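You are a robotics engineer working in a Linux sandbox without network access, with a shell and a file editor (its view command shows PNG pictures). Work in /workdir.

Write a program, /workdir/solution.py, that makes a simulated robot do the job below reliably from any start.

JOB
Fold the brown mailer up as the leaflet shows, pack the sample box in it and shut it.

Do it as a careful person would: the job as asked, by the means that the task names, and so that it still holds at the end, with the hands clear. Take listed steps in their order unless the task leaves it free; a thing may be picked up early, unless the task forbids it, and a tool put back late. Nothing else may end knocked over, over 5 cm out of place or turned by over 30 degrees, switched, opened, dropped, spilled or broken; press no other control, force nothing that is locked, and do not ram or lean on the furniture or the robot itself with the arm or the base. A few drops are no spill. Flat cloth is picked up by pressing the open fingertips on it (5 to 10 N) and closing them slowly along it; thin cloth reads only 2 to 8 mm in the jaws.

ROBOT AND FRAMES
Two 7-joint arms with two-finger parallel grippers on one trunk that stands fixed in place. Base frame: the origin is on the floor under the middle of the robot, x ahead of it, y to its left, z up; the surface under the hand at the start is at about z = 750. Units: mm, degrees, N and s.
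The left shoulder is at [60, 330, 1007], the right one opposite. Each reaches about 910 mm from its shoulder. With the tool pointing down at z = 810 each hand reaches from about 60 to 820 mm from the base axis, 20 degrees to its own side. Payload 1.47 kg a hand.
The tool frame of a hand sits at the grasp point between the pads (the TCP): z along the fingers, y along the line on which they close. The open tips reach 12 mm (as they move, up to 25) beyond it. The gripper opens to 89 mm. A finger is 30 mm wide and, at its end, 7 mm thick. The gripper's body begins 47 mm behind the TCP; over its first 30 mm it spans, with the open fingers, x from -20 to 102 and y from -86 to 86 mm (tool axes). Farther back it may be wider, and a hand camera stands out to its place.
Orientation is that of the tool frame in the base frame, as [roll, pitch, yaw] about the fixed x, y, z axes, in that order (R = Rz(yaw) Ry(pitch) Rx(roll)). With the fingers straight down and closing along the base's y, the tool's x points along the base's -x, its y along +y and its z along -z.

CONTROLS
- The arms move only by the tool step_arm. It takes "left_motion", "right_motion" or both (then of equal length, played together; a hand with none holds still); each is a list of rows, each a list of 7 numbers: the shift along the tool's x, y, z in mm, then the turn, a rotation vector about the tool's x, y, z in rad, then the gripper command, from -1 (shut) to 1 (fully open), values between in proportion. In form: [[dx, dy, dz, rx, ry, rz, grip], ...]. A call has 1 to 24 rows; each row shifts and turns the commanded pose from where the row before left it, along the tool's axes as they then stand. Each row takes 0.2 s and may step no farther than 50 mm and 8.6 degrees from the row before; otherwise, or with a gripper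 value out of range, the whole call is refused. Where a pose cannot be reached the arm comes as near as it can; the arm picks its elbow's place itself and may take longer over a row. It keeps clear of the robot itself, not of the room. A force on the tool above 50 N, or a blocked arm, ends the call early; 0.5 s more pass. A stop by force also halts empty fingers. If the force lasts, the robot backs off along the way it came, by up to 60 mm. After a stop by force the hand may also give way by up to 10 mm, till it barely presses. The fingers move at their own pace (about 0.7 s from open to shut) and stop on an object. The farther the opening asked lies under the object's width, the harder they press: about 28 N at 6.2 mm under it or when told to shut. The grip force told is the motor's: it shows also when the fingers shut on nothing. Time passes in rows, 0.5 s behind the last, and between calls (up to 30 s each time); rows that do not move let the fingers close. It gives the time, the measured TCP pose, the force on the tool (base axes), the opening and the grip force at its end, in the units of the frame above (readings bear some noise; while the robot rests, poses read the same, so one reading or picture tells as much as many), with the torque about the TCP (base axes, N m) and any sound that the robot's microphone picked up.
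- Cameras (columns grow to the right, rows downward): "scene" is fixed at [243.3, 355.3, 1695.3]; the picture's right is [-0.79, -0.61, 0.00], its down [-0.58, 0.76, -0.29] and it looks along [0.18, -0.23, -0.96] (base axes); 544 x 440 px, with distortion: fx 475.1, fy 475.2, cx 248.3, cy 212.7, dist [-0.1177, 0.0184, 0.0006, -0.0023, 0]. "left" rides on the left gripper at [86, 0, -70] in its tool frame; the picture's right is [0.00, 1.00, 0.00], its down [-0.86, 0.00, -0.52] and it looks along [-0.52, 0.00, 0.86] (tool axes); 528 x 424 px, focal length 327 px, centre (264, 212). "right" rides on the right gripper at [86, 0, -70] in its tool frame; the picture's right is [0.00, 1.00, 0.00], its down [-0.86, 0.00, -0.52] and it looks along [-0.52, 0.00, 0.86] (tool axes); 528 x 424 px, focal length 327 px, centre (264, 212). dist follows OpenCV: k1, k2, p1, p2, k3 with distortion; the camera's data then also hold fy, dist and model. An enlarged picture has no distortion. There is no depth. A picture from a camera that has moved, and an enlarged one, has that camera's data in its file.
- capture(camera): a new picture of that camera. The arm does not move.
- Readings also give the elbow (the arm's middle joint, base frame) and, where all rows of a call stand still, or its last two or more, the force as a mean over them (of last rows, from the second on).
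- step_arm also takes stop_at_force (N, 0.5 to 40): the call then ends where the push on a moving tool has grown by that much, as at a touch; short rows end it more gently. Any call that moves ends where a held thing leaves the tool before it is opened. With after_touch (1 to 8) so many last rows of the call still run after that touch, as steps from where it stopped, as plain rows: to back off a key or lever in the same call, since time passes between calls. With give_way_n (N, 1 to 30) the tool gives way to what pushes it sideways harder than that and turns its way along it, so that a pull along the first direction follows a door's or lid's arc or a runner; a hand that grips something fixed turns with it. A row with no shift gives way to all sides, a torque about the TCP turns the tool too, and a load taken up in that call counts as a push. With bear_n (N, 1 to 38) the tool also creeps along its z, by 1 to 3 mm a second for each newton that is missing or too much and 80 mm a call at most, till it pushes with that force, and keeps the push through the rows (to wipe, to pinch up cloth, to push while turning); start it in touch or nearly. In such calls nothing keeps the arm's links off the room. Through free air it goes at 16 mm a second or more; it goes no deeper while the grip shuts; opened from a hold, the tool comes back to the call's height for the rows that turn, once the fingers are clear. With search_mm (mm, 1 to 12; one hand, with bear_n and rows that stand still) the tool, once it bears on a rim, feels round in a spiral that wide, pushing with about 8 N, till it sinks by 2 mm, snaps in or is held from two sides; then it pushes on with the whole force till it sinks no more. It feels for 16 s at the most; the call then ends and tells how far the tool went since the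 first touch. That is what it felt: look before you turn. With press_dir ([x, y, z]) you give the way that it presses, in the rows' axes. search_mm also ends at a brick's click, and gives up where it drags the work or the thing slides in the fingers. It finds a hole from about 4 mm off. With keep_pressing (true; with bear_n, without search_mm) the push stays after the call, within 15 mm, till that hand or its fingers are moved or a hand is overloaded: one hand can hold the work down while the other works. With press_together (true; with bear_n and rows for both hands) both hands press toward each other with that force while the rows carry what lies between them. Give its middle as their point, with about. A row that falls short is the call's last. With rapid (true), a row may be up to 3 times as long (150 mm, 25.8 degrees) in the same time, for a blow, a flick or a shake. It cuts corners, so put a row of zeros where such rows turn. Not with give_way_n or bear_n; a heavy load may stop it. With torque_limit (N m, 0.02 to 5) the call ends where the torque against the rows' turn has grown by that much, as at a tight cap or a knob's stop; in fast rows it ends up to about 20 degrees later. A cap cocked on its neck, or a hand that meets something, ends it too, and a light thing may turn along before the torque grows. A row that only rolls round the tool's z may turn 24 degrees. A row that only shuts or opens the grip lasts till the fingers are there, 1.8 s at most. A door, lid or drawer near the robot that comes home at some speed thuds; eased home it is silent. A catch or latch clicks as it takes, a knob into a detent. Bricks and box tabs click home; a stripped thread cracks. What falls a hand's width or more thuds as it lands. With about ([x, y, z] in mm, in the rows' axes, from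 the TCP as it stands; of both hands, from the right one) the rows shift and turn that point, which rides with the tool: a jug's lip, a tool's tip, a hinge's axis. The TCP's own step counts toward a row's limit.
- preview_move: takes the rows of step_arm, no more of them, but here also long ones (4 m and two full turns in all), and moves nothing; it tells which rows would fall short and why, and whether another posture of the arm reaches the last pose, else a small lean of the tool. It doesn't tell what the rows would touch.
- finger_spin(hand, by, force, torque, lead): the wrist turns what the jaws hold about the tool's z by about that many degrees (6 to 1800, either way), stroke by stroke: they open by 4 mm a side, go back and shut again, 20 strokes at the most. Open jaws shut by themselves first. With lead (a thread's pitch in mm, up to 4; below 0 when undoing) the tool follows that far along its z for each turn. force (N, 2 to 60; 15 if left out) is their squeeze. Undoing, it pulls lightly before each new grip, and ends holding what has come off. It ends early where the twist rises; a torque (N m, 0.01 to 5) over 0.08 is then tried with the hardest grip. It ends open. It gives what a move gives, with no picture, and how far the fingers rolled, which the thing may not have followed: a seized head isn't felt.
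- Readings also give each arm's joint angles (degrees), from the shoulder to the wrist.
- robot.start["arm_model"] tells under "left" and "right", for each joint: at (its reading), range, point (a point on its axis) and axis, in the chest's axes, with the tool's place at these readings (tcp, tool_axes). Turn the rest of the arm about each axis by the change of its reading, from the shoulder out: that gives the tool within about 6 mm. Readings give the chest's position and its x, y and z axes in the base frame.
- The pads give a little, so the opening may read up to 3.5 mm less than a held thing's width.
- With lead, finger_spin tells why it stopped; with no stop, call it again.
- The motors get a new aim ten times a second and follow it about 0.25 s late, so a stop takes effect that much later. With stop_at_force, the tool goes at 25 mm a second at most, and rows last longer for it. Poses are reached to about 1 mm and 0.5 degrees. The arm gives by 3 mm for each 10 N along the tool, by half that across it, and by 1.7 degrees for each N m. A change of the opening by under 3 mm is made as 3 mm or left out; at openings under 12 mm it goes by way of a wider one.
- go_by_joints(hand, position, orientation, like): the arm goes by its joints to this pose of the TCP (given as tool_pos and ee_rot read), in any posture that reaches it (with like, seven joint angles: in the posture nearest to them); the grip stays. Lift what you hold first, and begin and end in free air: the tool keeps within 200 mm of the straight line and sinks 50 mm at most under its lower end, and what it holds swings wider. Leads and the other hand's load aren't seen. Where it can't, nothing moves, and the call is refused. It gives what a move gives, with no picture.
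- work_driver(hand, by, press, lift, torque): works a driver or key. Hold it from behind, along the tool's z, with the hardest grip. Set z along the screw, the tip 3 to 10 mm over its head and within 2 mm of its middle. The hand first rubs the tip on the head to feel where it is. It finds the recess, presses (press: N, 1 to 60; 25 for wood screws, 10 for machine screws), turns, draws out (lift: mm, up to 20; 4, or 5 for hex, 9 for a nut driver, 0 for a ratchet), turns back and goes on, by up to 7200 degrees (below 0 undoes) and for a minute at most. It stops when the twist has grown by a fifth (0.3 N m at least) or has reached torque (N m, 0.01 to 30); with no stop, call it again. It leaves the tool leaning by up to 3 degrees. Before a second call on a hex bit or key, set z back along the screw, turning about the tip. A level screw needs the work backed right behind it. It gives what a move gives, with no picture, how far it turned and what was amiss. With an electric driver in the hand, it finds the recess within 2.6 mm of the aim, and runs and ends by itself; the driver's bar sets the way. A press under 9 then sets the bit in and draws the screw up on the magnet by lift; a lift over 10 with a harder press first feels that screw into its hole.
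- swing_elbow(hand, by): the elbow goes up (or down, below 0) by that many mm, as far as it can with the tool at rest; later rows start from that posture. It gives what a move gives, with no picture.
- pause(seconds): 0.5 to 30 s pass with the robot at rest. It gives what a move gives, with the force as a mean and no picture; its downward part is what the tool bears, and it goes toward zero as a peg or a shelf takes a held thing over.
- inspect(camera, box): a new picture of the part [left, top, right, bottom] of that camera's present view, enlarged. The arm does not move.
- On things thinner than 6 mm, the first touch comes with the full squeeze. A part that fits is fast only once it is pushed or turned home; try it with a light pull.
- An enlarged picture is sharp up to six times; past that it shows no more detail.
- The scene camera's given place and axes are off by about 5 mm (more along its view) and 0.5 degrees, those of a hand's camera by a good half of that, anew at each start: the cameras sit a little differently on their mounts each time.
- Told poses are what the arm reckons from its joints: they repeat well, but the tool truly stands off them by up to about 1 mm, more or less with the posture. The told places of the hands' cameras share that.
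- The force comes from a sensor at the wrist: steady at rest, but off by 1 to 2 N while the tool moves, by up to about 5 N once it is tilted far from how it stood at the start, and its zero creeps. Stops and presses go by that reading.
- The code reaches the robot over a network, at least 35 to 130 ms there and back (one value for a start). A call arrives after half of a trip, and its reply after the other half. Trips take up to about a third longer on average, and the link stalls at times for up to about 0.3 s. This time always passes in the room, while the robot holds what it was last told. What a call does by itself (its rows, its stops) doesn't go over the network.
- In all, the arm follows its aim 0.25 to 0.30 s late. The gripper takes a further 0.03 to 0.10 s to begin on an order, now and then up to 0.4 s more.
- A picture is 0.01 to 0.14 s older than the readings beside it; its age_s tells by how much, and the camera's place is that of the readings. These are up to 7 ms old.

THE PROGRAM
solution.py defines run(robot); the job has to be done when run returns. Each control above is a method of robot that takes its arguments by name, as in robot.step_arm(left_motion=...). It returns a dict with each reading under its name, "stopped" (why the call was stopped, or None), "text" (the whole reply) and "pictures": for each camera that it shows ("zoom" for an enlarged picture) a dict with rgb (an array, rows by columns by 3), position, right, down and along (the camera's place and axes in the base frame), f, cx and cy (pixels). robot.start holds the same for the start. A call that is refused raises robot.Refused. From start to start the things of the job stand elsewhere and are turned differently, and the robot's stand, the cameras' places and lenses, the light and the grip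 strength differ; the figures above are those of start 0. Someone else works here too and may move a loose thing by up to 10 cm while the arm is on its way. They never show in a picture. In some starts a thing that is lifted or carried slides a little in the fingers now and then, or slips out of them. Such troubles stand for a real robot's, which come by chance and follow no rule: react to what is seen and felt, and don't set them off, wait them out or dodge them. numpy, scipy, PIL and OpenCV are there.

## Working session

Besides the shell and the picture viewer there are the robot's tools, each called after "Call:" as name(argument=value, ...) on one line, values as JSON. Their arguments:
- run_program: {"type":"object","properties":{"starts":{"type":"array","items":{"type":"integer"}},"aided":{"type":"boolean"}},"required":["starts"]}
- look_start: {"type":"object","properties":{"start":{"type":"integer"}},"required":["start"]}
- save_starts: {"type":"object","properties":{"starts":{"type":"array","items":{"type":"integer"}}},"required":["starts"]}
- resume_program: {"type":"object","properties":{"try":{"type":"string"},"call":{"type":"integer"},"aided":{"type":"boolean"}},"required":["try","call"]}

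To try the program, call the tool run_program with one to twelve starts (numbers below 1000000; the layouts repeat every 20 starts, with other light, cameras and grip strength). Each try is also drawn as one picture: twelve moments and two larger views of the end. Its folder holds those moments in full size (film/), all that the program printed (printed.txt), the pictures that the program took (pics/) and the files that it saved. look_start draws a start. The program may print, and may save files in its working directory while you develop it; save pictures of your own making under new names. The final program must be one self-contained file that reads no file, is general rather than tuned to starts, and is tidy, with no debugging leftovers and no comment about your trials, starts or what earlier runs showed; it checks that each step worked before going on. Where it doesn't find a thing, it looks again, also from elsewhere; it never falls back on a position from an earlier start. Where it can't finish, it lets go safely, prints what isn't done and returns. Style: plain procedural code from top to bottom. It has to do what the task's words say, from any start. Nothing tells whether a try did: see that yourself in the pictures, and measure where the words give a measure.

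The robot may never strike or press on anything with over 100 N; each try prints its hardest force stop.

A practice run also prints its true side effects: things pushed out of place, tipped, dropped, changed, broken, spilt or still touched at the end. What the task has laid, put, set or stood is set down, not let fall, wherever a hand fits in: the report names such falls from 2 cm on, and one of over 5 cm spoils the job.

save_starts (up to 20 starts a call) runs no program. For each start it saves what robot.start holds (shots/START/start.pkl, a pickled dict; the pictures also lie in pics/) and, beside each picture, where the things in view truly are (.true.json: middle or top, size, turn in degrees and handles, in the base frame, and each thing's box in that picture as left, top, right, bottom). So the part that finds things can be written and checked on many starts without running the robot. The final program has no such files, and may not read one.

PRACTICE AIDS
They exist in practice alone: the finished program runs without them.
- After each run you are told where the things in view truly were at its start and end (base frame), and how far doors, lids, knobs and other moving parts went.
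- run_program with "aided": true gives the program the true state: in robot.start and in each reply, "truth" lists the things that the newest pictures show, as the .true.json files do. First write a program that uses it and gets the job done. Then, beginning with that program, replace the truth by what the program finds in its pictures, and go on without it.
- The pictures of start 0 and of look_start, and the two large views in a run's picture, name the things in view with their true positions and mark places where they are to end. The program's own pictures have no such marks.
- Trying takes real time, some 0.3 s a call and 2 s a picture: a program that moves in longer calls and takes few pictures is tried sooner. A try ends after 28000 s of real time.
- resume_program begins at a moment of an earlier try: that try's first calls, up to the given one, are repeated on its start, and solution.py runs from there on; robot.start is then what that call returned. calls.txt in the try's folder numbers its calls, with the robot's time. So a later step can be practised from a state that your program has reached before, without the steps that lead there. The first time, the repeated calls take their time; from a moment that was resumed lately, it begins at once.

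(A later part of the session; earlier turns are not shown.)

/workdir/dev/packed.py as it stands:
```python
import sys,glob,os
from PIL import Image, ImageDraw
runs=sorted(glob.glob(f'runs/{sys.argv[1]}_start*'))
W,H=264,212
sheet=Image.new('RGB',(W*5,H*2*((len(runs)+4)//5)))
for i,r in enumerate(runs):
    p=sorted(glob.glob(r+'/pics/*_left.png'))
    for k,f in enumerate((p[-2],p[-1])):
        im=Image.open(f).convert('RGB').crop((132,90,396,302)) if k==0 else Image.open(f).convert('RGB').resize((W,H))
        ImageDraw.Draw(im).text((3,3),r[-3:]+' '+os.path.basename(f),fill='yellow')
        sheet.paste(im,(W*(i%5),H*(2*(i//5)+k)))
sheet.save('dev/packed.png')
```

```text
truly, parts that move: brown mailer right front ear turns from 90 (shut) to 0 (open) degrees: -0 at the start, -59.7 to 162.1 on the way, 89.5 at the end; brown mailer back wall turns from 90 (shut) to 0 (open) degrees: -0 at the start, -0 to 154.8 on the way, 91.1 at the end; brown mailer lid turns from 90 (shut) to 0 (open) degrees: -0 at the start, -64 to 91.3 on the way, 91.3 at the end; brown mailer front wall turns from 90 (shut) to 0 (open) degrees: 0 at the start, 0 to 155.4 on the way, 89.3 at the end; brown mailer left lid wing turns from 90 (shut) to 0 (open) degrees: 0 at the start, 0 to 162.7 on the way, 97.1 at the end; brown mailer left back ear turns from 90 (shut) to 0 (open) degrees: 0 at the start, -54.8 to 162.2 on the way, 89.5 at the end; brown mailer right wall top turns from 90 (shut) to 0 (open) degrees: 0 at the start, -0.7 to 98.8 on the way, 91.7 at the end; brown mailer right outer wall turns from 90 (shut) to 0 (open) degrees: -0 at the start, -0 to 90.6 on the way, 89.5 at the end
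The mailer is folded, packed and shut.

start 126: the program ran to its end; ended at 1637 s after 725 calls; force stops 0; side effects: none; picture: runs/092_start126/film.png
truly, at the start (base frame, mm): brown mailer middle [360.0, 218.0, 751.0], turned -51.0 degrees; sample box middle [530.0, -96.0, 763.0], turned -57.0 degrees; brown mailer inside top [363.0, 221.0, 753.0], turned -51.0 degrees; brown mailer left lid wing middle [424.0, 405.0, 751.0], turned to 0.0 degrees (shut 90.0, open 0.0); brown mailer tuck flap middle [550.0, 369.0, 751.0], turned to -0.0 degrees (shut 90.0, open 0.0); brown mailer lid middle [489.0, 321.0, 751.0], turned to -0.0 degrees (shut 90.0, open 0.0); brown mailer left back ear middle [350.0, 363.0, 751.0], turned to 0.0 degrees (shut 90.0, open 0.0); brown mailer back wall middle [425.0, 270.0, 751.0], turned to -0.0 degrees (shut 90.0, open 0.0); brown mailer right inner wall middle [475.0, 74.0, 751.0], turned to 0.0 degrees (shut 90.0, open 0.0); brown mailer left outer wall middle [282.0, 316.0, 751.0], turned to -0.0 degrees (shut 90.0, open 0.0); brown mailer left wall top middle [264.0, 339.0, 751.0], turned to 0.0 degrees (shut 90.0, open 0.0); brown mailer right wall top middle [457.0, 97.0, 751.0], turned to 0.0 degrees (shut 90.0, open 0.0); brown mailer left inner wall middle [245.0, 362.0, 751.0], turned to 0.0 degrees (shut 90.0, open 0.0); brown mailer right lid wing middle [556.0, 239.0, 751.0], turned to 0.0 degrees (shut 90.0, open 0.0); brown mailer right front ear middle [371.0, 74.0, 751.0], turned to -0.0 degrees (shut 90.0, open 0.0); brown mailer right outer wall middle [438.0, 121.0, 751.0], turned to -0.0 degrees (shut 90.0, open 0.0)
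truly, at the end (base frame, mm): brown mailer left wall top middle [354.0, 93.0, 805.0], turned to 90.2 degrees (shut 90.0, open 0.0); brown mailer right wall top middle [365.0, -97.0, 805.0], turned to 89.4 degrees (shut 90.0, open 0.0); brown mailer left outer wall middle [353.0, 97.0, 778.0], turned to 89.5 degrees (shut 90.0, open 0.0); brown mailer left lid wing middle [354.0, 83.0, 783.0], turned to 95.3 degrees (shut 90.0, open 0.0); brown mailer right lid wing middle [364.0, -86.0, 783.0], turned to 97.0 degrees (shut 90.0, open 0.0); brown mailer right outer wall middle [365.0, -100.0, 778.0], turned to 89.5 degrees (shut 90.0, open 0.0); brown mailer left inner wall middle [354.0, 90.0, 778.0], turned to 89.0 degrees (shut 90.0, open 0.0); brown mailer right inner wall middle [365.0, -93.0, 779.0], turned to 89.8 degrees (shut 90.0, open 0.0); brown mailer lid middle [360.0, -2.0, 802.0], turned to 91.3 degrees (shut 90.0, open 0.0); brown mailer front wall middle [303.0, -5.0, 778.0], turned to 89.3 degrees (shut 90.0, open 0.0); brown mailer tuck flap middle [306.0, -5.0, 777.0], turned to 88.2 degrees (shut 90.0, open 0.0); brown mailer back wall middle [415.0, 2.0, 778.0], turned to 91.1 degrees (shut 90.0, open 0.0)
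truly, parts that move: brown mailer left lid wing turns from 90 (shut) to 0 (open) degrees: 0 at the start, 0 to 160.4 on the way, 95.3 at the end; brown mailer tuck flap turns from 90 (shut) to 0 (open) degrees: -0 at the start, -0 to 112.6 on the way, 88.2 at the end; brown mailer lid turns from 90 (shut) to 0 (open) degrees: -0 at the start, -63.2 to 91.3 on the way, 91.3 at the end; brown mailer left back ear turns from 90 (shut) to 0 (open) degrees: 0 at the start, -55.6 to 158.7 on the way, 89.5 at the end; brown mailer back wall turns from 90 (shut) to 0 (open) degrees: -0 at the start, -0 to 155.1 on the way, 91.1 at the end; brown mailer right inner wall turns from 90 (shut) to 0 (open) degrees: 0 at the start, 0 to 109.1 on the way, 89.8 at the end; brown mailer left outer wall turns from 90 (shut) to 0 (open) degrees: -0 at the start, -0 to 90.6 on the way, 89.5 at the end; brown mailer left wall top turns from 90 (shut) to 0 (open) degrees: 0 at the start, -0.7 to 98.8 on the way, 90.2 at the end
The mailer is folded, packed and shut.

start 128: the program ran to its end; ended at 1536 s after 702 calls; force stops 0; side effects: none; picture: runs/092_start128/film.png
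truly, at the start (base frame, mm): brown mailer middle [426.0, 170.0, 751.0], turned -138.0 degrees; sample box middle [314.0, -115.0, 763.0], turned -4.0 degrees; brown mailer inside top [428.0, 167.0, 753.0], turned -138.0 degrees; brown mailer left front ear middle [459.0, 311.0, 751.0], turned to -0.0 degrees (shut 90.0, open 0.0); brown mailer left wall top middle [540.0, 274.0, 751.0], turned to 0.0 degrees (shut 90.0, open 0.0); brown mailer left outer wall middle [518.0, 254.0, 751.0], turned to -0.0 degrees (shut 90.0, open 0.0); brown mailer left inner wall middle [561.0, 294.0, 751.0], turned to 0.0 degrees (shut 90.0, open 0.0); brown mailer front wall middle [370.0, 231.0, 751.0], turned to 0.0 degrees (shut 90.0, open 0.0); brown mailer left back ear middle [569.0, 190.0, 751.0], turned to 0.0 degrees (shut 90.0, open 0.0); brown mailer right back ear middle [392.0, 29.0, 751.0], turned to 0.0 degrees (shut 90.0, open 0.0); brown mailer right lid wing middle [459.0, -24.0, 751.0], turned to 0.0 degrees (shut 90.0, open 0.0); brown mailer right wall top middle [311.0, 65.0, 751.0], turned to 0.0 degrees (shut 90.0, open 0.0); brown mailer right inner wall middle [290.0, 46.0, 751.0], turned to 0.0 degrees (shut 90.0, open 0.0); brown mailer right outer wall middle [333.0, 86.0, 751.0], turned to -0.0 degrees (shut 90.0, open 0.0); brown mailer back wall middle [482.0, 109.0, 751.0], turned to -0.0 degrees (shut 90.0, open 0.0); brown mailer lid middle [537.0, 49.0, 751.0], turned to -0.0 degrees (shut 90.0, open 0.0)
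truly, at the end (base frame, mm): brown mailer left wall top middle [380.0, 94.0, 804.0], turned to 92.8 degrees (shut 90.0, open 0.0); brown mailer right wall top middle [381.0, -97.0, 804.0], turned to 90.9 degrees (shut 90.0, open 0.0); brown mailer left outer wall middle [380.0, 97.0, 778.0], turned to 89.5 degrees (shut 90.0, open 0.0); brown mailer left lid wing middle [380.0, 83.0, 783.0], turned to 96.2 degrees (shut 90.0, open 0.0); brown mailer right outer wall middle [381.0, -100.0, 778.0], turned to 89.5 degrees (shut 90.0, open 0.0); brown mailer right lid wing middle [381.0, -86.0, 783.0], turned to 96.7 degrees (shut 90.0, open 0.0); brown mailer left inner wall middle [380.0, 90.0, 778.0], turned to 86.4 degrees (shut 90.0, open 0.0); brown mailer right inner wall middle [381.0, -93.0, 778.0], turned to 88.3 degrees (shut 90.0, open 0.0); brown mailer lid middle [381.0, -2.0, 802.0], turned to 91.3 degrees (shut 90.0, open 0.0); brown mailer front wall middle [324.0, -2.0, 778.0], turned to 89.3 degrees (shut 90.0, open 0.0); brown mailer tuck flap middle [327.0, -2.0, 777.0], turned to 88.2 degrees (shut 90.0, open 0.0); brown mailer back wall middle [436.0, -1.0, 778.0], turned to 91.1 degrees (shut 90.0, open 0.0)
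truly, parts that move: brown mailer left front ear turns from 90 (shut) to 0 (open) degrees: -0 at the start, -59.6 to 161.2 on the way, 89.5 at the end; brown mailer left wall top turns from 90 (shut) to 0 (open) degrees: 0 at the start, -0.7 to 98.3 on the way, 92.8 at the end; brown mailer left outer wall turns from 90 (shut) to 0 (open) degrees: -0 at the start, -0 to 90.6 on the way, 89.5 at the end; brown mailer left inner wall turns from 90 (shut) to 0 (open) degrees: 0 at the start, 0 to 109.7 on the way, 86.4 at the end; brown mailer front wall turns from 90 (shut) to 0 (open) degrees: 0 at the start, 0 to 155 on the way, 89.3 at the end; brown mailer left back ear turns from 90 (shut) to 0 (open) degrees: 0 at the start, -57.9 to 163.2 on the way, 89.5 at the end; brown mailer right back ear turns from 90 (shut) to 0 (open) degrees: 0 at the start, -57.9 to 161.5 on the way, 89.5 at the end; brown mailer right lid wing turns from 90 (shut) to 0 (open) degrees: 0 at the start, 0 to 161.8 on the way, 96.7 at the end
Trouble: the sample box is not in the fingers
The mailer is folded, packed and shut.

start 131: the program ran to its end; ended at 1581 s after 710 calls; force stops 0; side effects: none; picture: runs/092_start131/film.png
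truly, at the start (base frame, mm): brown mailer middle [417.0, 338.0, 751.0], turned -115.0 degrees; sample box middle [350.0, -27.0, 763.0], turned 16.0 degrees; brown mailer inside top [420.0, 337.0, 753.0], turned -115.0 degrees; brown mailer left outer wall middle [470.0, 452.0, 751.0], turned to -0.0 degrees (shut 90.0, open 0.0); brown mailer left wall top middle [482.0, 479.0, 751.0], turned to 0.0 degrees (shut 90.0, open 0.0); brown mailer left front ear middle [393.0, 481.0, 751.0], turned to -0.0 degrees (shut 90.0, open 0.0); brown mailer left inner wall middle [495.0, 505.0, 751.0], turned to 0.0 degrees (shut 90.0, open 0.0); brown mailer left back ear middle [541.0, 412.0, 751.0], turned to 0.0 degrees (shut 90.0, open 0.0); brown mailer front wall middle [342.0, 373.0, 751.0], turned to 0.0 degrees (shut 90.0, open 0.0); brown mailer right inner wall middle [339.0, 171.0, 751.0], turned to 0.0 degrees (shut 90.0, open 0.0); brown mailer right wall top middle [351.0, 198.0, 751.0], turned to 0.0 degrees (shut 90.0, open 0.0); brown mailer right back ear middle [440.0, 195.0, 751.0], turned to 0.0 degrees (shut 90.0, open 0.0); brown mailer back wall middle [492.0, 303.0, 751.0], turned to -0.0 degrees (shut 90.0, open 0.0); brown mailer right outer wall middle [364.0, 225.0, 751.0], turned to -0.0 degrees (shut 90.0, open 0.0); brown mailer right lid wing middle [522.0, 172.0, 751.0], turned to 0.0 degrees (shut 90.0, open 0.0); brown mailer left lid wing middle [612.0, 364.0, 751.0], turned to 0.0 degrees (shut 90.0, open 0.0)
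truly, at the end (base frame, mm): brown mailer right wall top middle [413.0, -97.0, 805.0], turned to 90.1 degrees (shut 90.0, open 0.0); brown mailer left wall top middle [423.0, 93.0, 805.0], turned to 89.7 degrees (shut 90.0, open 0.0); brown mailer right outer wall middle [413.0, -100.0, 778.0], turned to 89.5 degrees (shut 90.0, open 0.0); brown mailer left lid wing middle [422.0, 82.0, 783.0], turned to 97.7 degrees (shut 90.0, open 0.0); brown mailer left outer wall middle [423.0, 96.0, 778.0], turned to 89.5 degrees (shut 90.0, open 0.0); brown mailer right lid wing middle [414.0, -87.0, 783.0], turned to 94.9 degrees (shut 90.0, open 0.0); brown mailer left inner wall middle [423.0, 89.0, 779.0], turned to 89.5 degrees (shut 90.0, open 0.0); brown mailer right inner wall middle [414.0, -93.0, 778.0], turned to 89.2 degrees (shut 90.0, open 0.0); brown mailer lid middle [419.0, -2.0, 802.0], turned to 91.3 degrees (shut 90.0, open 0.0); brown mailer front wall middle [361.0, 1.0, 778.0], turned to 89.3 degrees (shut 90.0, open 0.0); brown mailer tuck flap middle [364.0, 1.0, 777.0], turned to 88.2 degrees (shut 90.0, open 0.0); brown mailer back wall middle [474.0, -5.0, 778.0], turned to 91.1 degrees (shut 90.0, open 0.0)
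truly, parts that move: brown mailer left outer wall turns from 90 (shut) to 0 (open) degrees: -0 at the start, -0 to 90.6 on the way, 89.5 at the end; brown mailer left wall top turns from 90 (shut) to 0 (open) degrees: 0 at the start, -0.7 to 98.8 on the way, 89.7 at the end; brown mailer left front ear turns from 90 (shut) to 0 (open) degrees: -0 at the start, -60.7 to 160.8 on the way, 89.5 at the end; brown mailer left inner wall turns from 90 (shut) to 0 (open) degrees: 0 at the start, 0 to 109.2 on the way, 89.5 at the end; brown mailer left back ear turns from 90 (shut) to 0 (open) degrees: 0 at the start, -66.6 to 163.1 on the way, 89.5 at the end; brown mailer front wall turns from 90 (shut) to 0 (open) degrees: 0 at the start, 0 to 155.6 on the way, 89.3 at the end; brown mailer right inner wall turns from 90 (shut) to 0 (open) degrees: 0 at the start, 0 to 109.7 on the way, 89.2 at the end; brown mailer right wall top turns from 90 (shut) to 0 (open) degrees: 0 at the start, -0.7 to 98.7 on the way, 90.1 at the end
The mailer is folded, packed and shut.

start 132: the program ran to its end; ended at 1506 s after 705 calls; force stops 0; side effects: none; picture: runs/092_start132/film.png
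truly, at the start (base frame, mm): brown mailer middle [429.0, 166.0, 751.0], turned -119.0 degrees; sample box middle [399.0, -214.0, 763.0], turned 121.0 degrees; brown mailer inside top [432.0, 164.0, 753.0], turned -119.0 degrees; brown mailer right lid wing middle [522.0, -8.0, 751.0], turned to 0.0 degrees (shut 90.0, open 0.0); brown mailer right back ear middle [442.0, 21.0, 751.0], turned to 0.0 degrees (shut 90.0, open 0.0); brown mailer front wall middle [356.0, 206.0, 751.0], turned to 0.0 degrees (shut 90.0, open 0.0); brown mailer left front ear middle [415.0, 310.0, 751.0], turned to -0.0 degrees (shut 90.0, open 0.0); brown mailer right inner wall middle [339.0, 4.0, 751.0], turned to 0.0 degrees (shut 90.0, open 0.0); brown mailer lid middle [573.0, 86.0, 751.0], turned to -0.0 degrees (shut 90.0, open 0.0); brown mailer left outer wall middle [489.0, 275.0, 751.0], turned to -0.0 degrees (shut 90.0, open 0.0); brown mailer right wall top middle [354.0, 30.0, 751.0], turned to 0.0 degrees (shut 90.0, open 0.0); brown mailer tuck flap middle [641.0, 48.0, 751.0], turned to -0.0 degrees (shut 90.0, open 0.0); brown mailer right outer wall middle [368.0, 56.0, 751.0], turned to -0.0 degrees (shut 90.0, open 0.0); brown mailer left wall top middle [504.0, 301.0, 751.0], turned to 0.0 degrees (shut 90.0, open 0.0); brown mailer back wall middle [501.0, 125.0, 751.0], turned to -0.0 degrees (shut 90.0, open 0.0); brown mailer left inner wall middle [518.0, 327.0, 751.0], turned to 0.0 degrees (shut 90.0, open 0.0)
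truly, at the end (base frame, mm): brown mailer left wall top middle [375.0, 94.0, 804.0], turned to 92.4 degrees (shut 90.0, open 0.0); brown mailer right wall top middle [390.0, -95.0, 805.0], turned to 90.1 degrees (shut 90.0, open 0.0); brown mailer left outer wall middle [375.0, 98.0, 778.0], turned to 89.5 degrees (shut 90.0, open 0.0); brown mailer left lid wing middle [376.0, 85.0, 783.0], turned to 94.6 degrees (shut 90.0, open 0.0); brown mailer right lid wing middle [389.0, -85.0, 783.0], turned to 97.1 degrees (shut 90.0, open 0.0); brown mailer right outer wall middle [390.0, -99.0, 778.0], turned to 89.5 degrees (shut 90.0, open 0.0); brown mailer left inner wall middle [375.0, 91.0, 778.0], turned to 86.8 degrees (shut 90.0, open 0.0); brown mailer right inner wall middle [390.0, -92.0, 778.0], turned to 89.1 degrees (shut 90.0, open 0.0); brown mailer lid middle [383.0, -1.0, 802.0], turned to 91.3 degrees (shut 90.0, open 0.0); brown mailer front wall middle [326.0, -5.0, 778.0], turned to 89.3 degrees (shut 90.0, open 0.0); brown mailer tuck flap middle [329.0, -5.0, 777.0], turned to 88.2 degrees (shut 90.0, open 0.0); brown mailer back wall middle [438.0, 4.0, 778.0], turned to 91.1 degrees (shut 90.0, open 0.0)
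truly, parts that move: brown mailer right lid wing turns from 90 (shut) to 0 (open) degrees: 0 at the start, 0 to 162 on the way, 97.1 at the end; brown mailer right back ear turns from 90 (shut) to 0 (open) degrees: 0 at the start, -61.1 to 162.1 on the way, 89.5 at the end; brown mailer front wall turns from 90 (shut) to 0 (open) degrees: 0 at the start, 0 to 156.6 on the way, 89.3 at the end; brown mailer left front ear turns from 90 (shut) to 0 (open) degrees: -0 at the start, -64.2 to 163.8 on the way, 89.5 at the end; brown mailer right inner wall turns from 90 (shut) to 0 (open) degrees: 0 at the start, 0 to 109 on the way, 89.1 at the end; brown mailer lid turns from 90 (shut) to 0 (open) degrees: -0 at the start, -63.8 to 91.3 on the way, 91.3 at the end; brown mailer left outer wall turns from 90 (shut) to 0 (open) degrees: -0 at the start, -0 to 90.6 on the way, 89.5 at the end; brown mailer right wall top turns from 90 (shut) to 0 (open) degrees: 0 at the start, -0.7 to 98.8 on the way, 90.1 at the end
Trouble: the sample box is not in the fingers
The mailer is folded, packed and shut.

start 133: the program ran to its end; ended at 1577 s after 715 calls; force stops 0; side effects: none; picture: runs/092_start133/film.png
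truly, at the start (base frame, mm): brown mailer middle [385.0, 144.0, 751.0], turned -17.0 degrees; sample box middle [545.0, -68.0, 763.0], turned -155.0 degrees; brown mailer inside top [386.0, 148.0, 753.0], turned -17.0 degrees; brown mailer tuck flap middle [454.0, 376.0, 751.0], turned to -0.0 degrees (shut 90.0, open 0.0); brown mailer lid middle [432.0, 301.0, 751.0], turned to -0.0 degrees (shut 90.0, open 0.0); brown mailer right lid wing middle [534.0, 272.0, 751.0], turned to 0.0 degrees (shut 90.0, open 0.0); brown mailer left lid wing middle [330.0, 333.0, 751.0], turned to 0.0 degrees (shut 90.0, open 0.0); brown mailer back wall middle [409.0, 224.0, 751.0], turned to -0.0 degrees (shut 90.0, open 0.0); brown mailer right back ear middle [523.0, 188.0, 751.0], turned to 0.0 degrees (shut 90.0, open 0.0); brown mailer left back ear middle [293.0, 256.0, 751.0], turned to 0.0 degrees (shut 90.0, open 0.0); brown mailer right front ear middle [476.0, 31.0, 751.0], turned to -0.0 degrees (shut 90.0, open 0.0); brown mailer front wall middle [361.0, 65.0, 751.0], turned to 0.0 degrees (shut 90.0, open 0.0); brown mailer right outer wall middle [504.0, 108.0, 751.0], turned to -0.0 degrees (shut 90.0, open 0.0); brown mailer right wall top middle [533.0, 99.0, 751.0], turned to 0.0 degrees (shut 90.0, open 0.0); brown mailer left front ear middle [247.0, 100.0, 751.0], turned to -0.0 degrees (shut 90.0, open 0.0); brown mailer left outer wall middle [265.0, 180.0, 751.0], turned to -0.0 degrees (shut 90.0, open 0.0)
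truly, at the end (base frame, mm): brown mailer middle [380.0, -2.0, 751.0], turned -87.0 degrees; brown mailer left wall top middle [375.0, 93.0, 804.0], turned to 93.4 degrees (shut 90.0, open 0.0); brown mailer right wall top middle [385.0, -97.0, 805.0], turned to 89.5 degrees (shut 90.0, open 0.0); brown mailer left outer wall middle [375.0, 96.0, 778.0], turned to 89.5 degrees (shut 90.0, open 0.0); brown mailer left lid wing middle [376.0, 83.0, 783.0], turned to 96.0 degrees (shut 90.0, open 0.0); brown mailer left inner wall middle [375.0, 89.0, 778.0], turned to 85.8 degrees (shut 90.0, open 0.0); brown mailer right outer wall middle [385.0, -101.0, 778.0], turned to 89.5 degrees (shut 90.0, open 0.0); brown mailer right lid wing middle [385.0, -86.0, 783.0], turned to 98.0 degrees (shut 90.0, open 0.0); brown mailer right inner wall middle [385.0, -93.0, 779.0], turned to 89.7 degrees (shut 90.0, open 0.0); brown mailer lid middle [381.0, -2.0, 802.0], turned to 91.3 degrees (shut 90.0, open 0.0); brown mailer front wall middle [323.0, -5.0, 778.0], turned to 89.3 degrees (shut 90.0, open 0.0); brown mailer tuck flap middle [326.0, -5.0, 777.0], turned to 88.2 degrees (shut 90.0, open 0.0); brown mailer back wall middle [436.0, 1.0, 778.0], turned to 91.1 degrees (shut 90.0, open 0.0)
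truly, parts that move: brown mailer tuck flap turns from 90 (shut) to 0 (open) degrees: -0 at the start, -0.1 to 113.7 on the way, 88.2 at the end; brown mailer lid turns from 90 (shut) to 0 (open) degrees: -0 at the start, -63.7 to 91.3 on the way, 91.3 at the end; brown mailer right lid wing turns from 90 (shut) to 0 (open) degrees: 0 at the start, 0 to 164.6 on the way, 98 at the end; brown mailer left lid wing turns from 90 (shut) to 0 (open) degrees: 0 at the start, 0 to 160.9 on the way, 96 at the end; brown mailer back wall turns from 90 (shut) to 0 (open) degrees: -0 at the start, -0 to 156.7 on the way, 91.1 at the end; brown mailer right back ear turns from 90 (shut) to 0 (open) degrees: 0 at the start, -60.9 to 161.5 on the way, 89.5 at the end; brown mailer left back ear turns from 90 (shut) to 0 (open) degrees: 0 at the start, -60.9 to 160.8 on the way, 89.5 at the end; brown mailer right front ear turns from 90 (shut) to 0 (open) degrees: -0 at the start, -66.5 to 162.1 on the way, 89.5 at the end
The mailer is folded, packed and shut.

start 134: the program ran to its end; ended at 1533 s after 714 calls; force stops 0; side effects: none; picture: runs/092_start134/film.png
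truly, at the start (base frame, mm): brown mailer middle [452.0, 137.0, 751.0], turned 125.0 degrees; sample box middle [297.0, -152.0, 763.0], turned -169.0 degrees; brown mailer inside top [449.0, 135.0, 753.0], turned 125.0 degrees; brown mailer right front ear middle [450.0, 282.0, 751.0], turned to -0.0 degrees (shut 90.0, open 0.0); brown mailer left lid wing middle [378.0, -45.0, 751.0], turned to 0.0 degrees (shut 90.0, open 0.0); brown mailer left back ear middle [455.0, -8.0, 751.0], turned to 0.0 degrees (shut 90.0, open 0.0); brown mailer right outer wall middle [380.0, 239.0, 751.0], turned to -0.0 degrees (shut 90.0, open 0.0); brown mailer front wall middle [520.0, 185.0, 751.0], turned to 0.0 degrees (shut 90.0, open 0.0); brown mailer right wall top middle [363.0, 263.0, 751.0], turned to 0.0 degrees (shut 90.0, open 0.0); brown mailer right inner wall middle [346.0, 287.0, 751.0], turned to 0.0 degrees (shut 90.0, open 0.0); brown mailer left inner wall middle [559.0, -13.0, 751.0], turned to 0.0 degrees (shut 90.0, open 0.0); brown mailer left wall top middle [542.0, 11.0, 751.0], turned to 0.0 degrees (shut 90.0, open 0.0); brown mailer left outer wall middle [524.0, 35.0, 751.0], turned to -0.0 degrees (shut 90.0, open 0.0); brown mailer lid middle [318.0, 42.0, 751.0], turned to -0.0 degrees (shut 90.0, open 0.0); brown mailer right back ear middle [316.0, 187.0, 751.0], turned to 0.0 degrees (shut 90.0, open 0.0); brown mailer tuck flap middle [255.0, -3.0, 751.0], turned to -0.0 degrees (shut 90.0, open 0.0)
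truly, at the end (base frame, mm): brown mailer left wall top middle [386.0, 95.0, 804.0], turned to 91.7 degrees (shut 90.0, open 0.0); brown mailer right wall top middle [386.0, -95.0, 804.0], turned to 92.0 degrees (shut 90.0, open 0.0); brown mailer left outer wall middle [386.0, 99.0, 778.0], turned to 89.5 degrees (shut 90.0, open 0.0); brown mailer left lid wing middle [386.0, 85.0, 783.0], turned to 97.0 degrees (shut 90.0, open 0.0); brown mailer right outer wall middle [386.0, -98.0, 778.0], turned to 89.5 degrees (shut 90.0, open 0.0); brown mailer right lid wing middle [386.0, -85.0, 783.0], turned to 96.8 degrees (shut 90.0, open 0.0); brown mailer left inner wall middle [386.0, 91.0, 778.0], turned to 87.5 degrees (shut 90.0, open 0.0); brown mailer right inner wall middle [386.0, -91.0, 778.0], turned to 87.2 degrees (shut 90.0, open 0.0); brown mailer lid middle [386.0, 0.0, 802.0], turned to 91.3 degrees (shut 90.0, open 0.0); brown mailer front wall middle [329.0, 0.0, 778.0], turned to 89.3 degrees (shut 90.0, open 0.0); brown mailer tuck flap middle [332.0, 0.0, 777.0], turned to 88.2 degrees (shut 90.0, open 0.0); brown mailer back wall middle [442.0, 0.0, 778.0], turned to 91.2 degrees (shut 90.0, open 0.0)
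truly, parts that move: brown mailer right front ear turns from 90 (shut) to 0 (open) degrees: -0 at the start, -63.7 to 164.4 on the way, 89.5 at the end; brown mailer left lid wing turns from 90 (shut) to 0 (open) degrees: 0 at the start, 0 to 162.7 on the way, 97 at the end; brown mailer left back ear turns from 90 (shut) to 0 (open) degrees: 0 at the start, -60.9 to 160.5 on the way, 89.5 at the end; brown mailer right outer wall turns from 90 (shut) to 0 (open) degrees: -0 at the start, -0 to 90.7 on the way, 89.5 at the end; brown mailer front wall turns from 90 (shut) to 0 (open) degrees: 0 at the start, -0.1 to 156.5 on the way, 89.3 at the end; brown mailer right wall top turns from 90 (shut) to 0 (open) degrees: 0 at the start, -0.7 to 98.8 on the way, 92 at the end; brown mailer right inner wall turns from 90 (shut) to 0 (open) degrees: 0 at the start, 0 to 108.1 on the way, 87.2 at the end; brown mailer left inner wall turns from 90 (shut) to 0 (open) degrees: 0 at the start, 0 to 109.6 on the way, 87.5 at the end
The mailer is folded, packed and shut.

start 136: the program ran to its end; ended at 1529 s after 715 calls; force stops 0; side effects: none; picture: runs/092_start136/film.png
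truly, at the start (base frame, mm): brown mailer middle [513.0, 147.0, 751.0], turned 154.0 degrees; sample box middle [508.0, -210.0, 763.0], turned 102.0 degrees; brown mailer inside top [511.0, 143.0, 753.0], turned 154.0 degrees; brown mailer right front ear middle [442.0, 273.0, 751.0], turned to -0.0 degrees (shut 90.0, open 0.0); brown mailer right outer wall middle [401.0, 202.0, 751.0], turned to -0.0 degrees (shut 90.0, open 0.0); brown mailer front wall middle [550.0, 221.0, 751.0], turned to 0.0 degrees (shut 90.0, open 0.0); brown mailer right wall top middle [374.0, 216.0, 751.0], turned to 0.0 degrees (shut 90.0, open 0.0); brown mailer right inner wall middle [348.0, 229.0, 751.0], turned to 0.0 degrees (shut 90.0, open 0.0); brown mailer right back ear middle [369.0, 127.0, 751.0], turned to 0.0 degrees (shut 90.0, open 0.0); brown mailer back wall middle [476.0, 72.0, 751.0], turned to -0.0 degrees (shut 90.0, open 0.0); brown mailer tuck flap middle [405.0, -70.0, 751.0], turned to -0.0 degrees (shut 90.0, open 0.0); brown mailer left lid wing middle [535.0, -49.0, 751.0], turned to 0.0 degrees (shut 90.0, open 0.0); brown mailer left front ear middle [656.0, 167.0, 751.0], turned to -0.0 degrees (shut 90.0, open 0.0); brown mailer lid middle [440.0, 0.0, 751.0], turned to -0.0 degrees (shut 90.0, open 0.0); brown mailer left outer wall middle [625.0, 91.0, 751.0], turned to -0.0 degrees (shut 90.0, open 0.0); brown mailer right lid wing middle [344.0, 45.0, 751.0], turned to 0.0 degrees (shut 90.0, open 0.0)
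truly, at the end (base frame, mm): brown mailer left wall top middle [435.0, 92.0, 805.0], turned to 87.7 degrees (shut 90.0, open 0.0); brown mailer right wall top middle [437.0, -99.0, 805.0], turned to 88.8 degrees (shut 90.0, open 0.0); brown mailer left outer wall middle [435.0, 95.0, 778.0], turned to 89.5 degrees (shut 90.0, open 0.0); brown mailer left lid wing middle [435.0, 81.0, 783.0], turned to 97.2 degrees (shut 90.0, open 0.0); brown mailer left inner wall middle [435.0, 88.0, 779.0], turned to 91.5 degrees (shut 90.0, open 0.0); brown mailer right outer wall middle [437.0, -102.0, 778.0], turned to 89.5 degrees (shut 90.0, open 0.0); brown mailer right lid wing middle [437.0, -89.0, 783.0], turned to 95.8 degrees (shut 90.0, open 0.0); brown mailer right inner wall middle [437.0, -95.0, 779.0], turned to 90.4 degrees (shut 90.0, open 0.0); brown mailer lid middle [437.0, -4.0, 802.0], turned to 91.3 degrees (shut 90.0, open 0.0); brown mailer front wall middle [380.0, -4.0, 778.0], turned to 89.3 degrees (shut 90.0, open 0.0); brown mailer tuck flap middle [383.0, -4.0, 777.0], turned to 88.2 degrees (shut 90.0, open 0.0); brown mailer back wall middle [492.0, -3.0, 778.0], turned to 91.1 degrees (shut 90.0, open 0.0)
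truly, parts that move: brown mailer right front ear turns from 90 (shut) to 0 (open) degrees: -0 at the start, -56.6 to 162.2 on the way, 89.5 at the end; brown mailer right outer wall turns from 90 (shut) to 0 (open) degrees: -0 at the start, -0 to 90.6 on the way, 89.5 at the end; brown mailer front wall turns from 90 (shut) to 0 (open) degrees: 0 at the start, 0 to 154.3 on the way, 89.3 at the end; brown mailer right wall top turns from 90 (shut) to 0 (open) degrees: 0 at the start, -0.6 to 98.6 on the way, 88.8 at the end; brown mailer right inner wall turns from 90 (shut) to 0 (open) degrees: 0 at the start, 0 to 108.2 on the way, 90.4 at the end; brown mailer right back ear turns from 90 (shut) to 0 (open) degrees: 0 at the start, -61.8 to 160.1 on the way, 89.5 at the end; brown mailer back wall turns from 90 (shut) to 0 (open) degrees: -0 at the start, -0 to 157 on the way, 91.1 at the end; brown mailer tuck flap turns from 90 (shut) to 0 (open) degrees: -0 at the start, -0 to 113.2 on the way, 88.2 at the end
The mailer is folded, packed and shut.

start 137: the program ran to its end; ended at 1597 s after 729 calls; force stops 0; side effects: none; picture: runs/092_start137/film.png
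truly, at the start (base frame, mm): brown mailer middle [570.0, 117.0, 751.0], turned -44.0 degrees; sample box middle [571.0, -208.0, 763.0], turned -152.0 degrees; brown mailer inside top [572.0, 120.0, 753.0], turned -44.0 degrees; cavity insert middle [450.0, -753.0, 770.0], turned -90.0 degrees; brown mailer left front ear middle [427.0, 142.0, 751.0], turned to -0.0 degrees (shut 90.0, open 0.0); cavity insert middle [446.0, -821.0, 770.0], turned -90.0 degrees; brown mailer left inner wall middle [438.0, 245.0, 751.0], turned to 0.0 degrees (shut 90.0, open 0.0); brown mailer left wall top middle [459.0, 225.0, 751.0], turned to 0.0 degrees (shut 90.0, open 0.0); brown mailer left outer wall middle [480.0, 204.0, 751.0], turned to -0.0 degrees (shut 90.0, open 0.0); retainer plate middle [547.0, -814.0, 756.0], turned -90.0 degrees; brown mailer front wall middle [512.0, 58.0, 751.0], turned to 0.0 degrees (shut 90.0, open 0.0); cavity insert middle [442.0, -889.0, 770.0], turned -90.0 degrees; brown mailer left back ear middle [541.0, 259.0, 751.0], turned to 0.0 degrees (shut 90.0, open 0.0); press plate middle [657.0, -819.0, 756.0], turned -90.0 degrees; brown mailer back wall middle [628.0, 176.0, 751.0], turned to -0.0 degrees (shut 90.0, open 0.0); brown mailer left lid wing middle [609.0, 310.0, 751.0], turned to 0.0 degrees (shut 90.0, open 0.0)
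truly, at the end (base frame, mm): brown mailer left wall top middle [492.0, 94.0, 805.0], turned to 87.2 degrees (shut 90.0, open 0.0); brown mailer right wall top middle [497.0, -96.0, 805.0], turned to 86.9 degrees (shut 90.0, open 0.0); brown mailer left outer wall middle [492.0, 98.0, 778.0], turned to 89.5 degrees (shut 90.0, open 0.0); brown mailer left lid wing middle [492.0, 84.0, 783.0], turned to 95.5 degrees (shut 90.0, open 0.0); brown mailer right outer wall middle [497.0, -99.0, 778.0], turned to 89.5 degrees (shut 90.0, open 0.0); brown mailer right lid wing middle [497.0, -86.0, 783.0], turned to 96.5 degrees (shut 90.0, open 0.0); brown mailer left inner wall middle [492.0, 90.0, 779.0], turned to 92.0 degrees (shut 90.0, open 0.0); brown mailer right inner wall middle [497.0, -92.0, 779.0], turned to 92.4 degrees (shut 90.0, open 0.0); brown mailer lid middle [495.0, -1.0, 802.0], turned to 91.3 degrees (shut 90.0, open 0.0); brown mailer front wall middle [438.0, -2.0, 778.0], turned to 89.4 degrees (shut 90.0, open 0.0); brown mailer tuck flap middle [441.0, -2.0, 777.0], turned to 88.2 degrees (shut 90.0, open 0.0); brown mailer back wall middle [550.0, 1.0, 778.0], turned to 91.1 degrees (shut 90.0, open 0.0)
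truly, parts that move: brown mailer left front ear turns from 90 (shut) to 0 (open) degrees: -0 at the start, -67.1 to 162.2 on the way, 89.5 at the end; brown mailer left inner wall turns from 90 (shut) to 0 (open) degrees: 0 at the start, 0 to 108.7 on the way, 92 at the end; brown mailer left wall top turns from 90 (shut) to 0 (open) degrees: 0 at the start, -0.7 to 98.8 on the way, 87.2 at the end; brown mailer left outer wall turns from 90 (shut) to 0 (open) degrees: -0 at the start, -0 to 90.6 on the way, 89.5 at the end; brown mailer front wall turns from 90 (shut) to 0 (open) degrees: 0 at the start, 0 to 157.1 on the way, 89.4 at the end; brown mailer left back ear turns from 90 (shut) to 0 (open) degrees: 0 at the start, -62.1 to 160.5 on the way, 89.5 at the end; brown mailer back wall turns from 90 (shut) to 0 (open) degrees: -0 at the start, -0 to 157.1 on the way, 91.1 at the end; brown mailer left lid wing turns from 90 (shut) to 0 (open) degrees: 0 at the start, 0 to 160 on the way, 95.5 at the end
The mailer is folded, packed and shut.

start 138: the program ran to its end; ended at 1569 s after 715 calls; force stops 0; side effects: none; picture: runs/092_start138/film.png
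truly, at the start (base frame, mm): brown mailer middle [593.0, 237.0, 751.0], turned -26.0 degrees; sample box middle [523.0, -159.0, 763.0], turned -91.0 degrees; brown mailer inside top [595.0, 241.0, 753.0], turned -26.0 degrees; brown mailer left inner wall middle [428.0, 319.0, 751.0], turned to 0.0 degrees (shut 90.0, open 0.0); brown mailer left wall top middle [455.0, 306.0, 751.0], turned to 0.0 degrees (shut 90.0, open 0.0); brown mailer left back ear middle [522.0, 364.0, 751.0], turned to 0.0 degrees (shut 90.0, open 0.0); brown mailer left outer wall middle [481.0, 293.0, 751.0], turned to -0.0 degrees (shut 90.0, open 0.0); brown mailer left lid wing middle [572.0, 433.0, 751.0], turned to 0.0 degrees (shut 90.0, open 0.0); brown mailer left front ear middle [450.0, 217.0, 751.0], turned to -0.0 degrees (shut 90.0, open 0.0); brown mailer back wall middle [630.0, 312.0, 751.0], turned to -0.0 degrees (shut 90.0, open 0.0); brown mailer lid middle [666.0, 385.0, 751.0], turned to -0.0 degrees (shut 90.0, open 0.0); brown mailer front wall middle [557.0, 163.0, 751.0], turned to 0.0 degrees (shut 90.0, open 0.0); brown mailer tuck flap middle [701.0, 454.0, 751.0], turned to -0.0 degrees (shut 90.0, open 0.0); brown mailer right front ear middle [664.0, 111.0, 751.0], turned to -0.0 degrees (shut 90.0, open 0.0); brown mailer right back ear middle [737.0, 257.0, 751.0], turned to 0.0 degrees (shut 90.0, open 0.0); brown mailer right lid wing middle [762.0, 339.0, 751.0], turned to 0.0 degrees (shut 90.0, open 0.0)
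truly, at the end (base frame, mm): brown mailer left wall top middle [491.0, 91.0, 805.0], turned to 87.0 degrees (shut 90.0, open 0.0); brown mailer right wall top middle [493.0, -99.0, 805.0], turned to 86.6 degrees (shut 90.0, open 0.0); brown mailer left outer wall middle [491.0, 95.0, 778.0], turned to 89.5 degrees (shut 90.0, open 0.0); brown mailer left lid wing middle [491.0, 81.0, 783.0], turned to 97.3 degrees (shut 90.0, open 0.0); brown mailer right outer wall middle [493.0, -102.0, 778.0], turned to 89.5 degrees (shut 90.0, open 0.0); brown mailer right lid wing middle [493.0, -89.0, 783.0], turned to 96.9 degrees (shut 90.0, open 0.0); brown mailer left inner wall middle [491.0, 87.0, 779.0], turned to 92.3 degrees (shut 90.0, open 0.0); brown mailer right inner wall middle [493.0, -95.0, 779.0], turned to 92.6 degrees (shut 90.0, open 0.0); brown mailer lid middle [492.0, -4.0, 802.0], turned to 91.3 degrees (shut 90.0, open 0.0); brown mailer front wall middle [435.0, -5.0, 778.0], turned to 89.3 degrees (shut 90.0, open 0.0); brown mailer tuck flap middle [438.0, -5.0, 777.0], turned to 88.2 degrees (shut 90.0, open 0.0); brown mailer back wall middle [548.0, -3.0, 778.0], turned to 91.1 degrees (shut 90.0, open 0.0)
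truly, parts that move: brown mailer left inner wall turns from 90 (shut) to 0 (open) degrees: 0 at the start, 0 to 109.9 on the way, 92.3 at the end; brown mailer left wall top turns from 90 (shut) to 0 (open) degrees: 0 at the start, -0.8 to 98.5 on the way, 87 at the end; brown mailer left back ear turns from 90 (shut) to 0 (open) degrees: 0 at the start, -56.5 to 160.6 on the way, 89.5 at the end; brown mailer left outer wall turns from 90 (shut) to 0 (open) degrees: -0 at the start, -0 to 90.5 on the way, 89.5 at the end; brown mailer left lid wing turns from 90 (shut) to 0 (open) degrees: 0 at the start, 0 to 162.9 on the way, 97.3 at the end; brown mailer left front ear turns from 90 (shut) to 0 (open) degrees: -0 at the start, -68.2 to 163.3 on the way, 89.5 at the end; brown mailer back wall turns from 90 (shut) to 0 (open) degrees: -0 at the start, -0 to 155.4 on the way, 91.1 at the end; brown mailer lid turns from 90 (shut) to 0 (open) degrees: -0 at the start, -62.7 to 91.3 on the way, 91.3 at the end
The mailer is folded, packed and shut.
```

```bash
cd /workdir && cp solution.py bak/final_092.py && cp solution.py bak/final_ok.py && rm -rf bak/src_092 && cp -r src bak/src_092 && cmp solution.py runs/092_start138/solution.py && python dev/packed.py 092; for s in 125 128 132; do ls runs/092_start$s/pics/*.png | xargs -n1 basename | tr '\n' ' ' | sed 's/.png//g; s/_left/L/g; s/_right/R/g'; echo; echo; done
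```

```text
000L 000R 000_scene 009L 010R 015L 016R 021R 041L 042R 046L 047R 052L 053R 098L 099R 138L 139R 146L 149L 152L 157R 161R 164R 208L 209R 234L 235R 249L 250R 290L 292R 324L 325R 364L 365R 405L 406R 439L 440R 484L 485R 529L 530R 564L 565R 599L 600R 629L 630R 658L 659R 688L 689R 717L 718R 747L 748R 754L 755R 759R 779L 780R 823L 824R 

000L 000R 000_scene 010L 011R 015L 016R 022R 040L 041R 045L 046R 051R 071L 072R 076L 077R 082L 083R 130L 131R 139L 142L 145L 150R 154R 157R 200L 201R 226L 227R 241L 242R 282L 283R 316L 317R 356L 357R 396L 397R 428L 429R 472L 473R 522L 523R 561L 562R 597L 598R 626L 627R 655L 656R 685L 686R 692L 693R 697R 716L 717R 761L 762R 

000L 000R 000_scene 009L 010R 015L 016R 021R 038L 039R 044L 045R 050R 068L 069R 073L 074R 079L 080R 126L 127R 134L 138L 141L 146R 149R 153R 196L 197R 222L 223R 237L 238R 278L 279R 313L 314R 353L 354R 393L 394R 427L 428R 466L 467R 521L 522R 558L 559R 596L 597R 624L 625R 653L 654R 685L 686R 692L 693R 697R 716L 717R 762L 763R 
```

View /workdir/dev/packed.png

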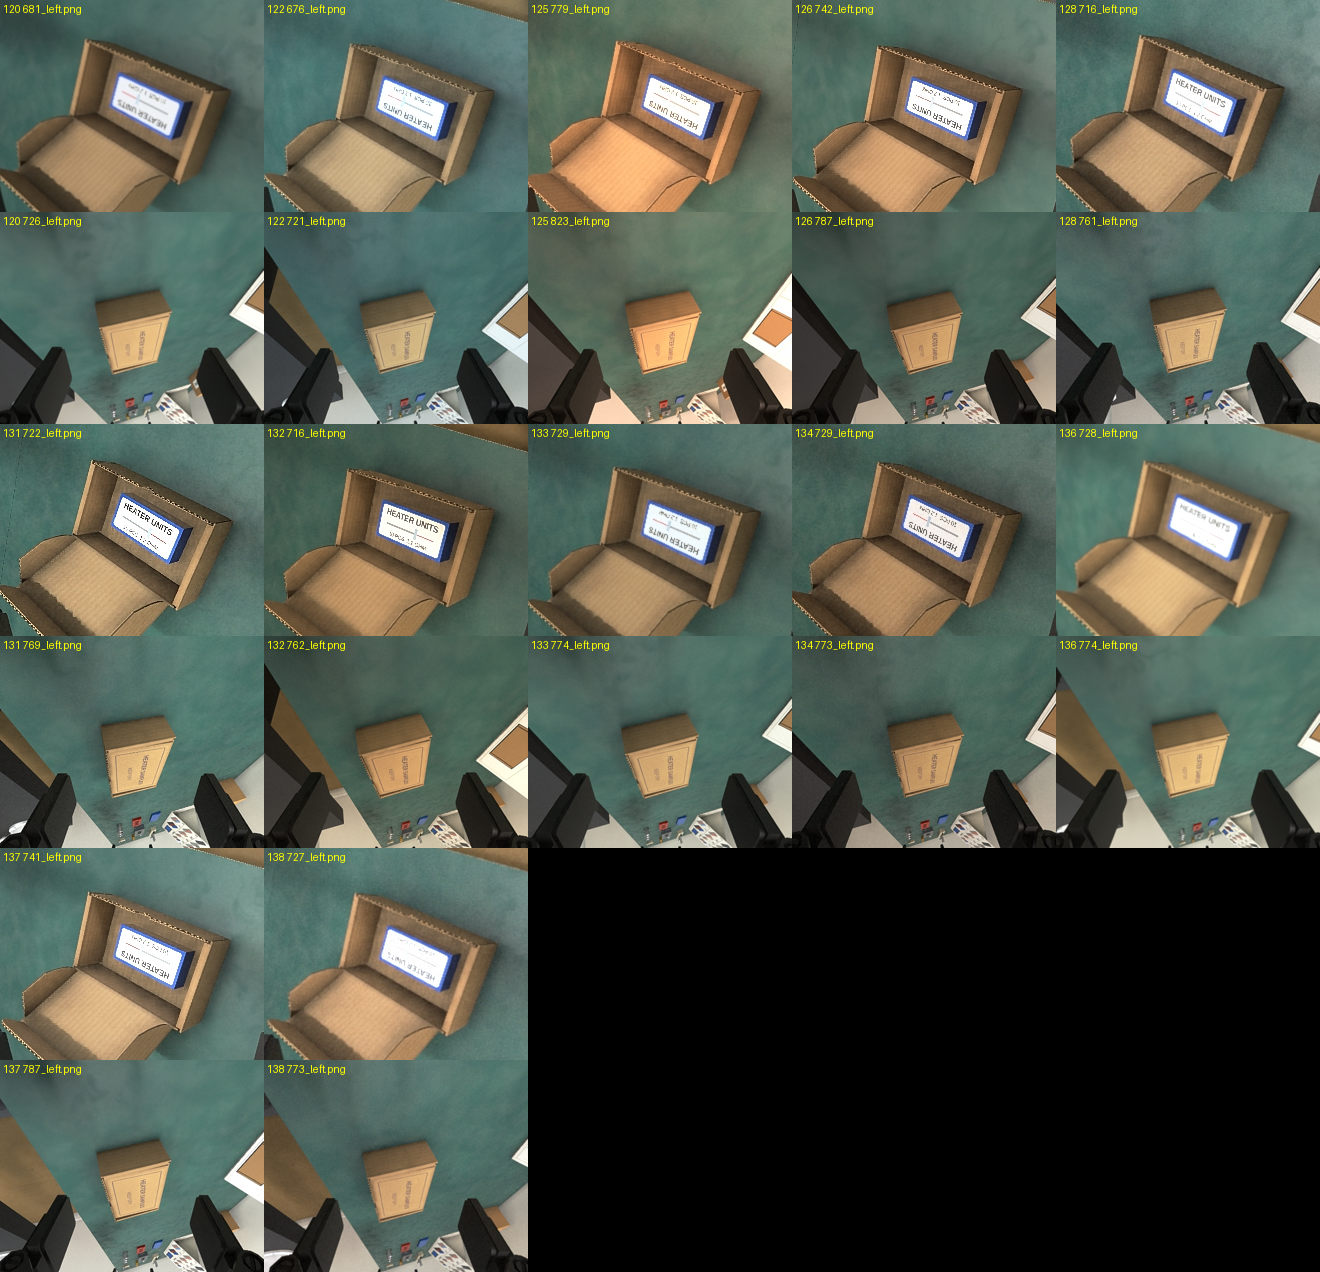

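```bash
cd /workdir && python - <<'E'
from PIL import Image, ImageDraw
S=[('125',['629_left','658_left','688_left','717_left']),('125',['630_right','659_right','689_right','718_right']),('128',['011_right','022_right','041_right','051_right']),('132',['010_right','021_right','039_right','050_right'])]
W,H=330,265
sheet=Image.new('RGB',(W*4,H*4))
for j,(s,ns) in enumerate(S):
    for i,n in enumerate(ns):
        im=Image.open(f'runs/092_start{s}/pics/{n}.png').convert('RGB')
        im=im.crop((100,70,430,335)) if s=='125' else im.resize((W,H))
        ImageDraw.Draw(im).text((3,3),s+' '+n,fill='yellow'); sheet.paste(im,(W*i,H*j))
sheet.save('dev/troubles.png')
E
for s in 128 132; do sed -n 17,30p runs/092_start$s/calls.txt | tr '\n' ';'; echo; done; grep -h -o -E "look[0-9]+ .*" runs/08[47]_start*/log.txt | grep -o -E "[lr]G=[0-9]+/[0-9]+" | sort | uniq -c | sort -k2 | awk '{printf "%s×%s ",$2,$1}'
```

```text
17 26.0 s step_arm;18 26.1 s capture;19 27.8 s step_arm;20 29.4 s step_arm;21 31.2 s step_arm;22 32.3 s step_arm;23 36.9 s step_arm;24 38.3 s step_arm;25 40.0 s step_arm;26 41.6 s step_arm;27 43.0 s step_arm;28 44.7 s go_by_joints;29 46.5 s step_arm;30 47.8 s go_by_joints;
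17 18.0 s step_arm;18 18.0 s capture;19 19.7 s step_arm;20 21.3 s step_arm;21 23.1 s step_arm;22 24.1 s step_arm;23 26.7 s step_arm;24 28.5 s step_arm;25 30.1 s step_arm;26 31.7 s step_arm;27 33.1 s step_arm;28 34.9 s go_by_joints;29 36.7 s step_arm;30 38.1 s go_by_joints;
lG=100/96×4 lG=100/97×11 lG=96/94×4 lG=96/95×1 lG=97/94×4 lG=97/95×6 lG=98/94×4 lG=98/95×1 lG=98/96×13 lG=98/97×2 lG=99/96×4 lG=99/97×11 rG=100/96×4 rG=100/97×8 rG=100/98×8 rG=101/98×4 rG=97/95×4 rG=98/96×9 rG=98/97×7 rG=99/96×5 rG=99/97×3 
```

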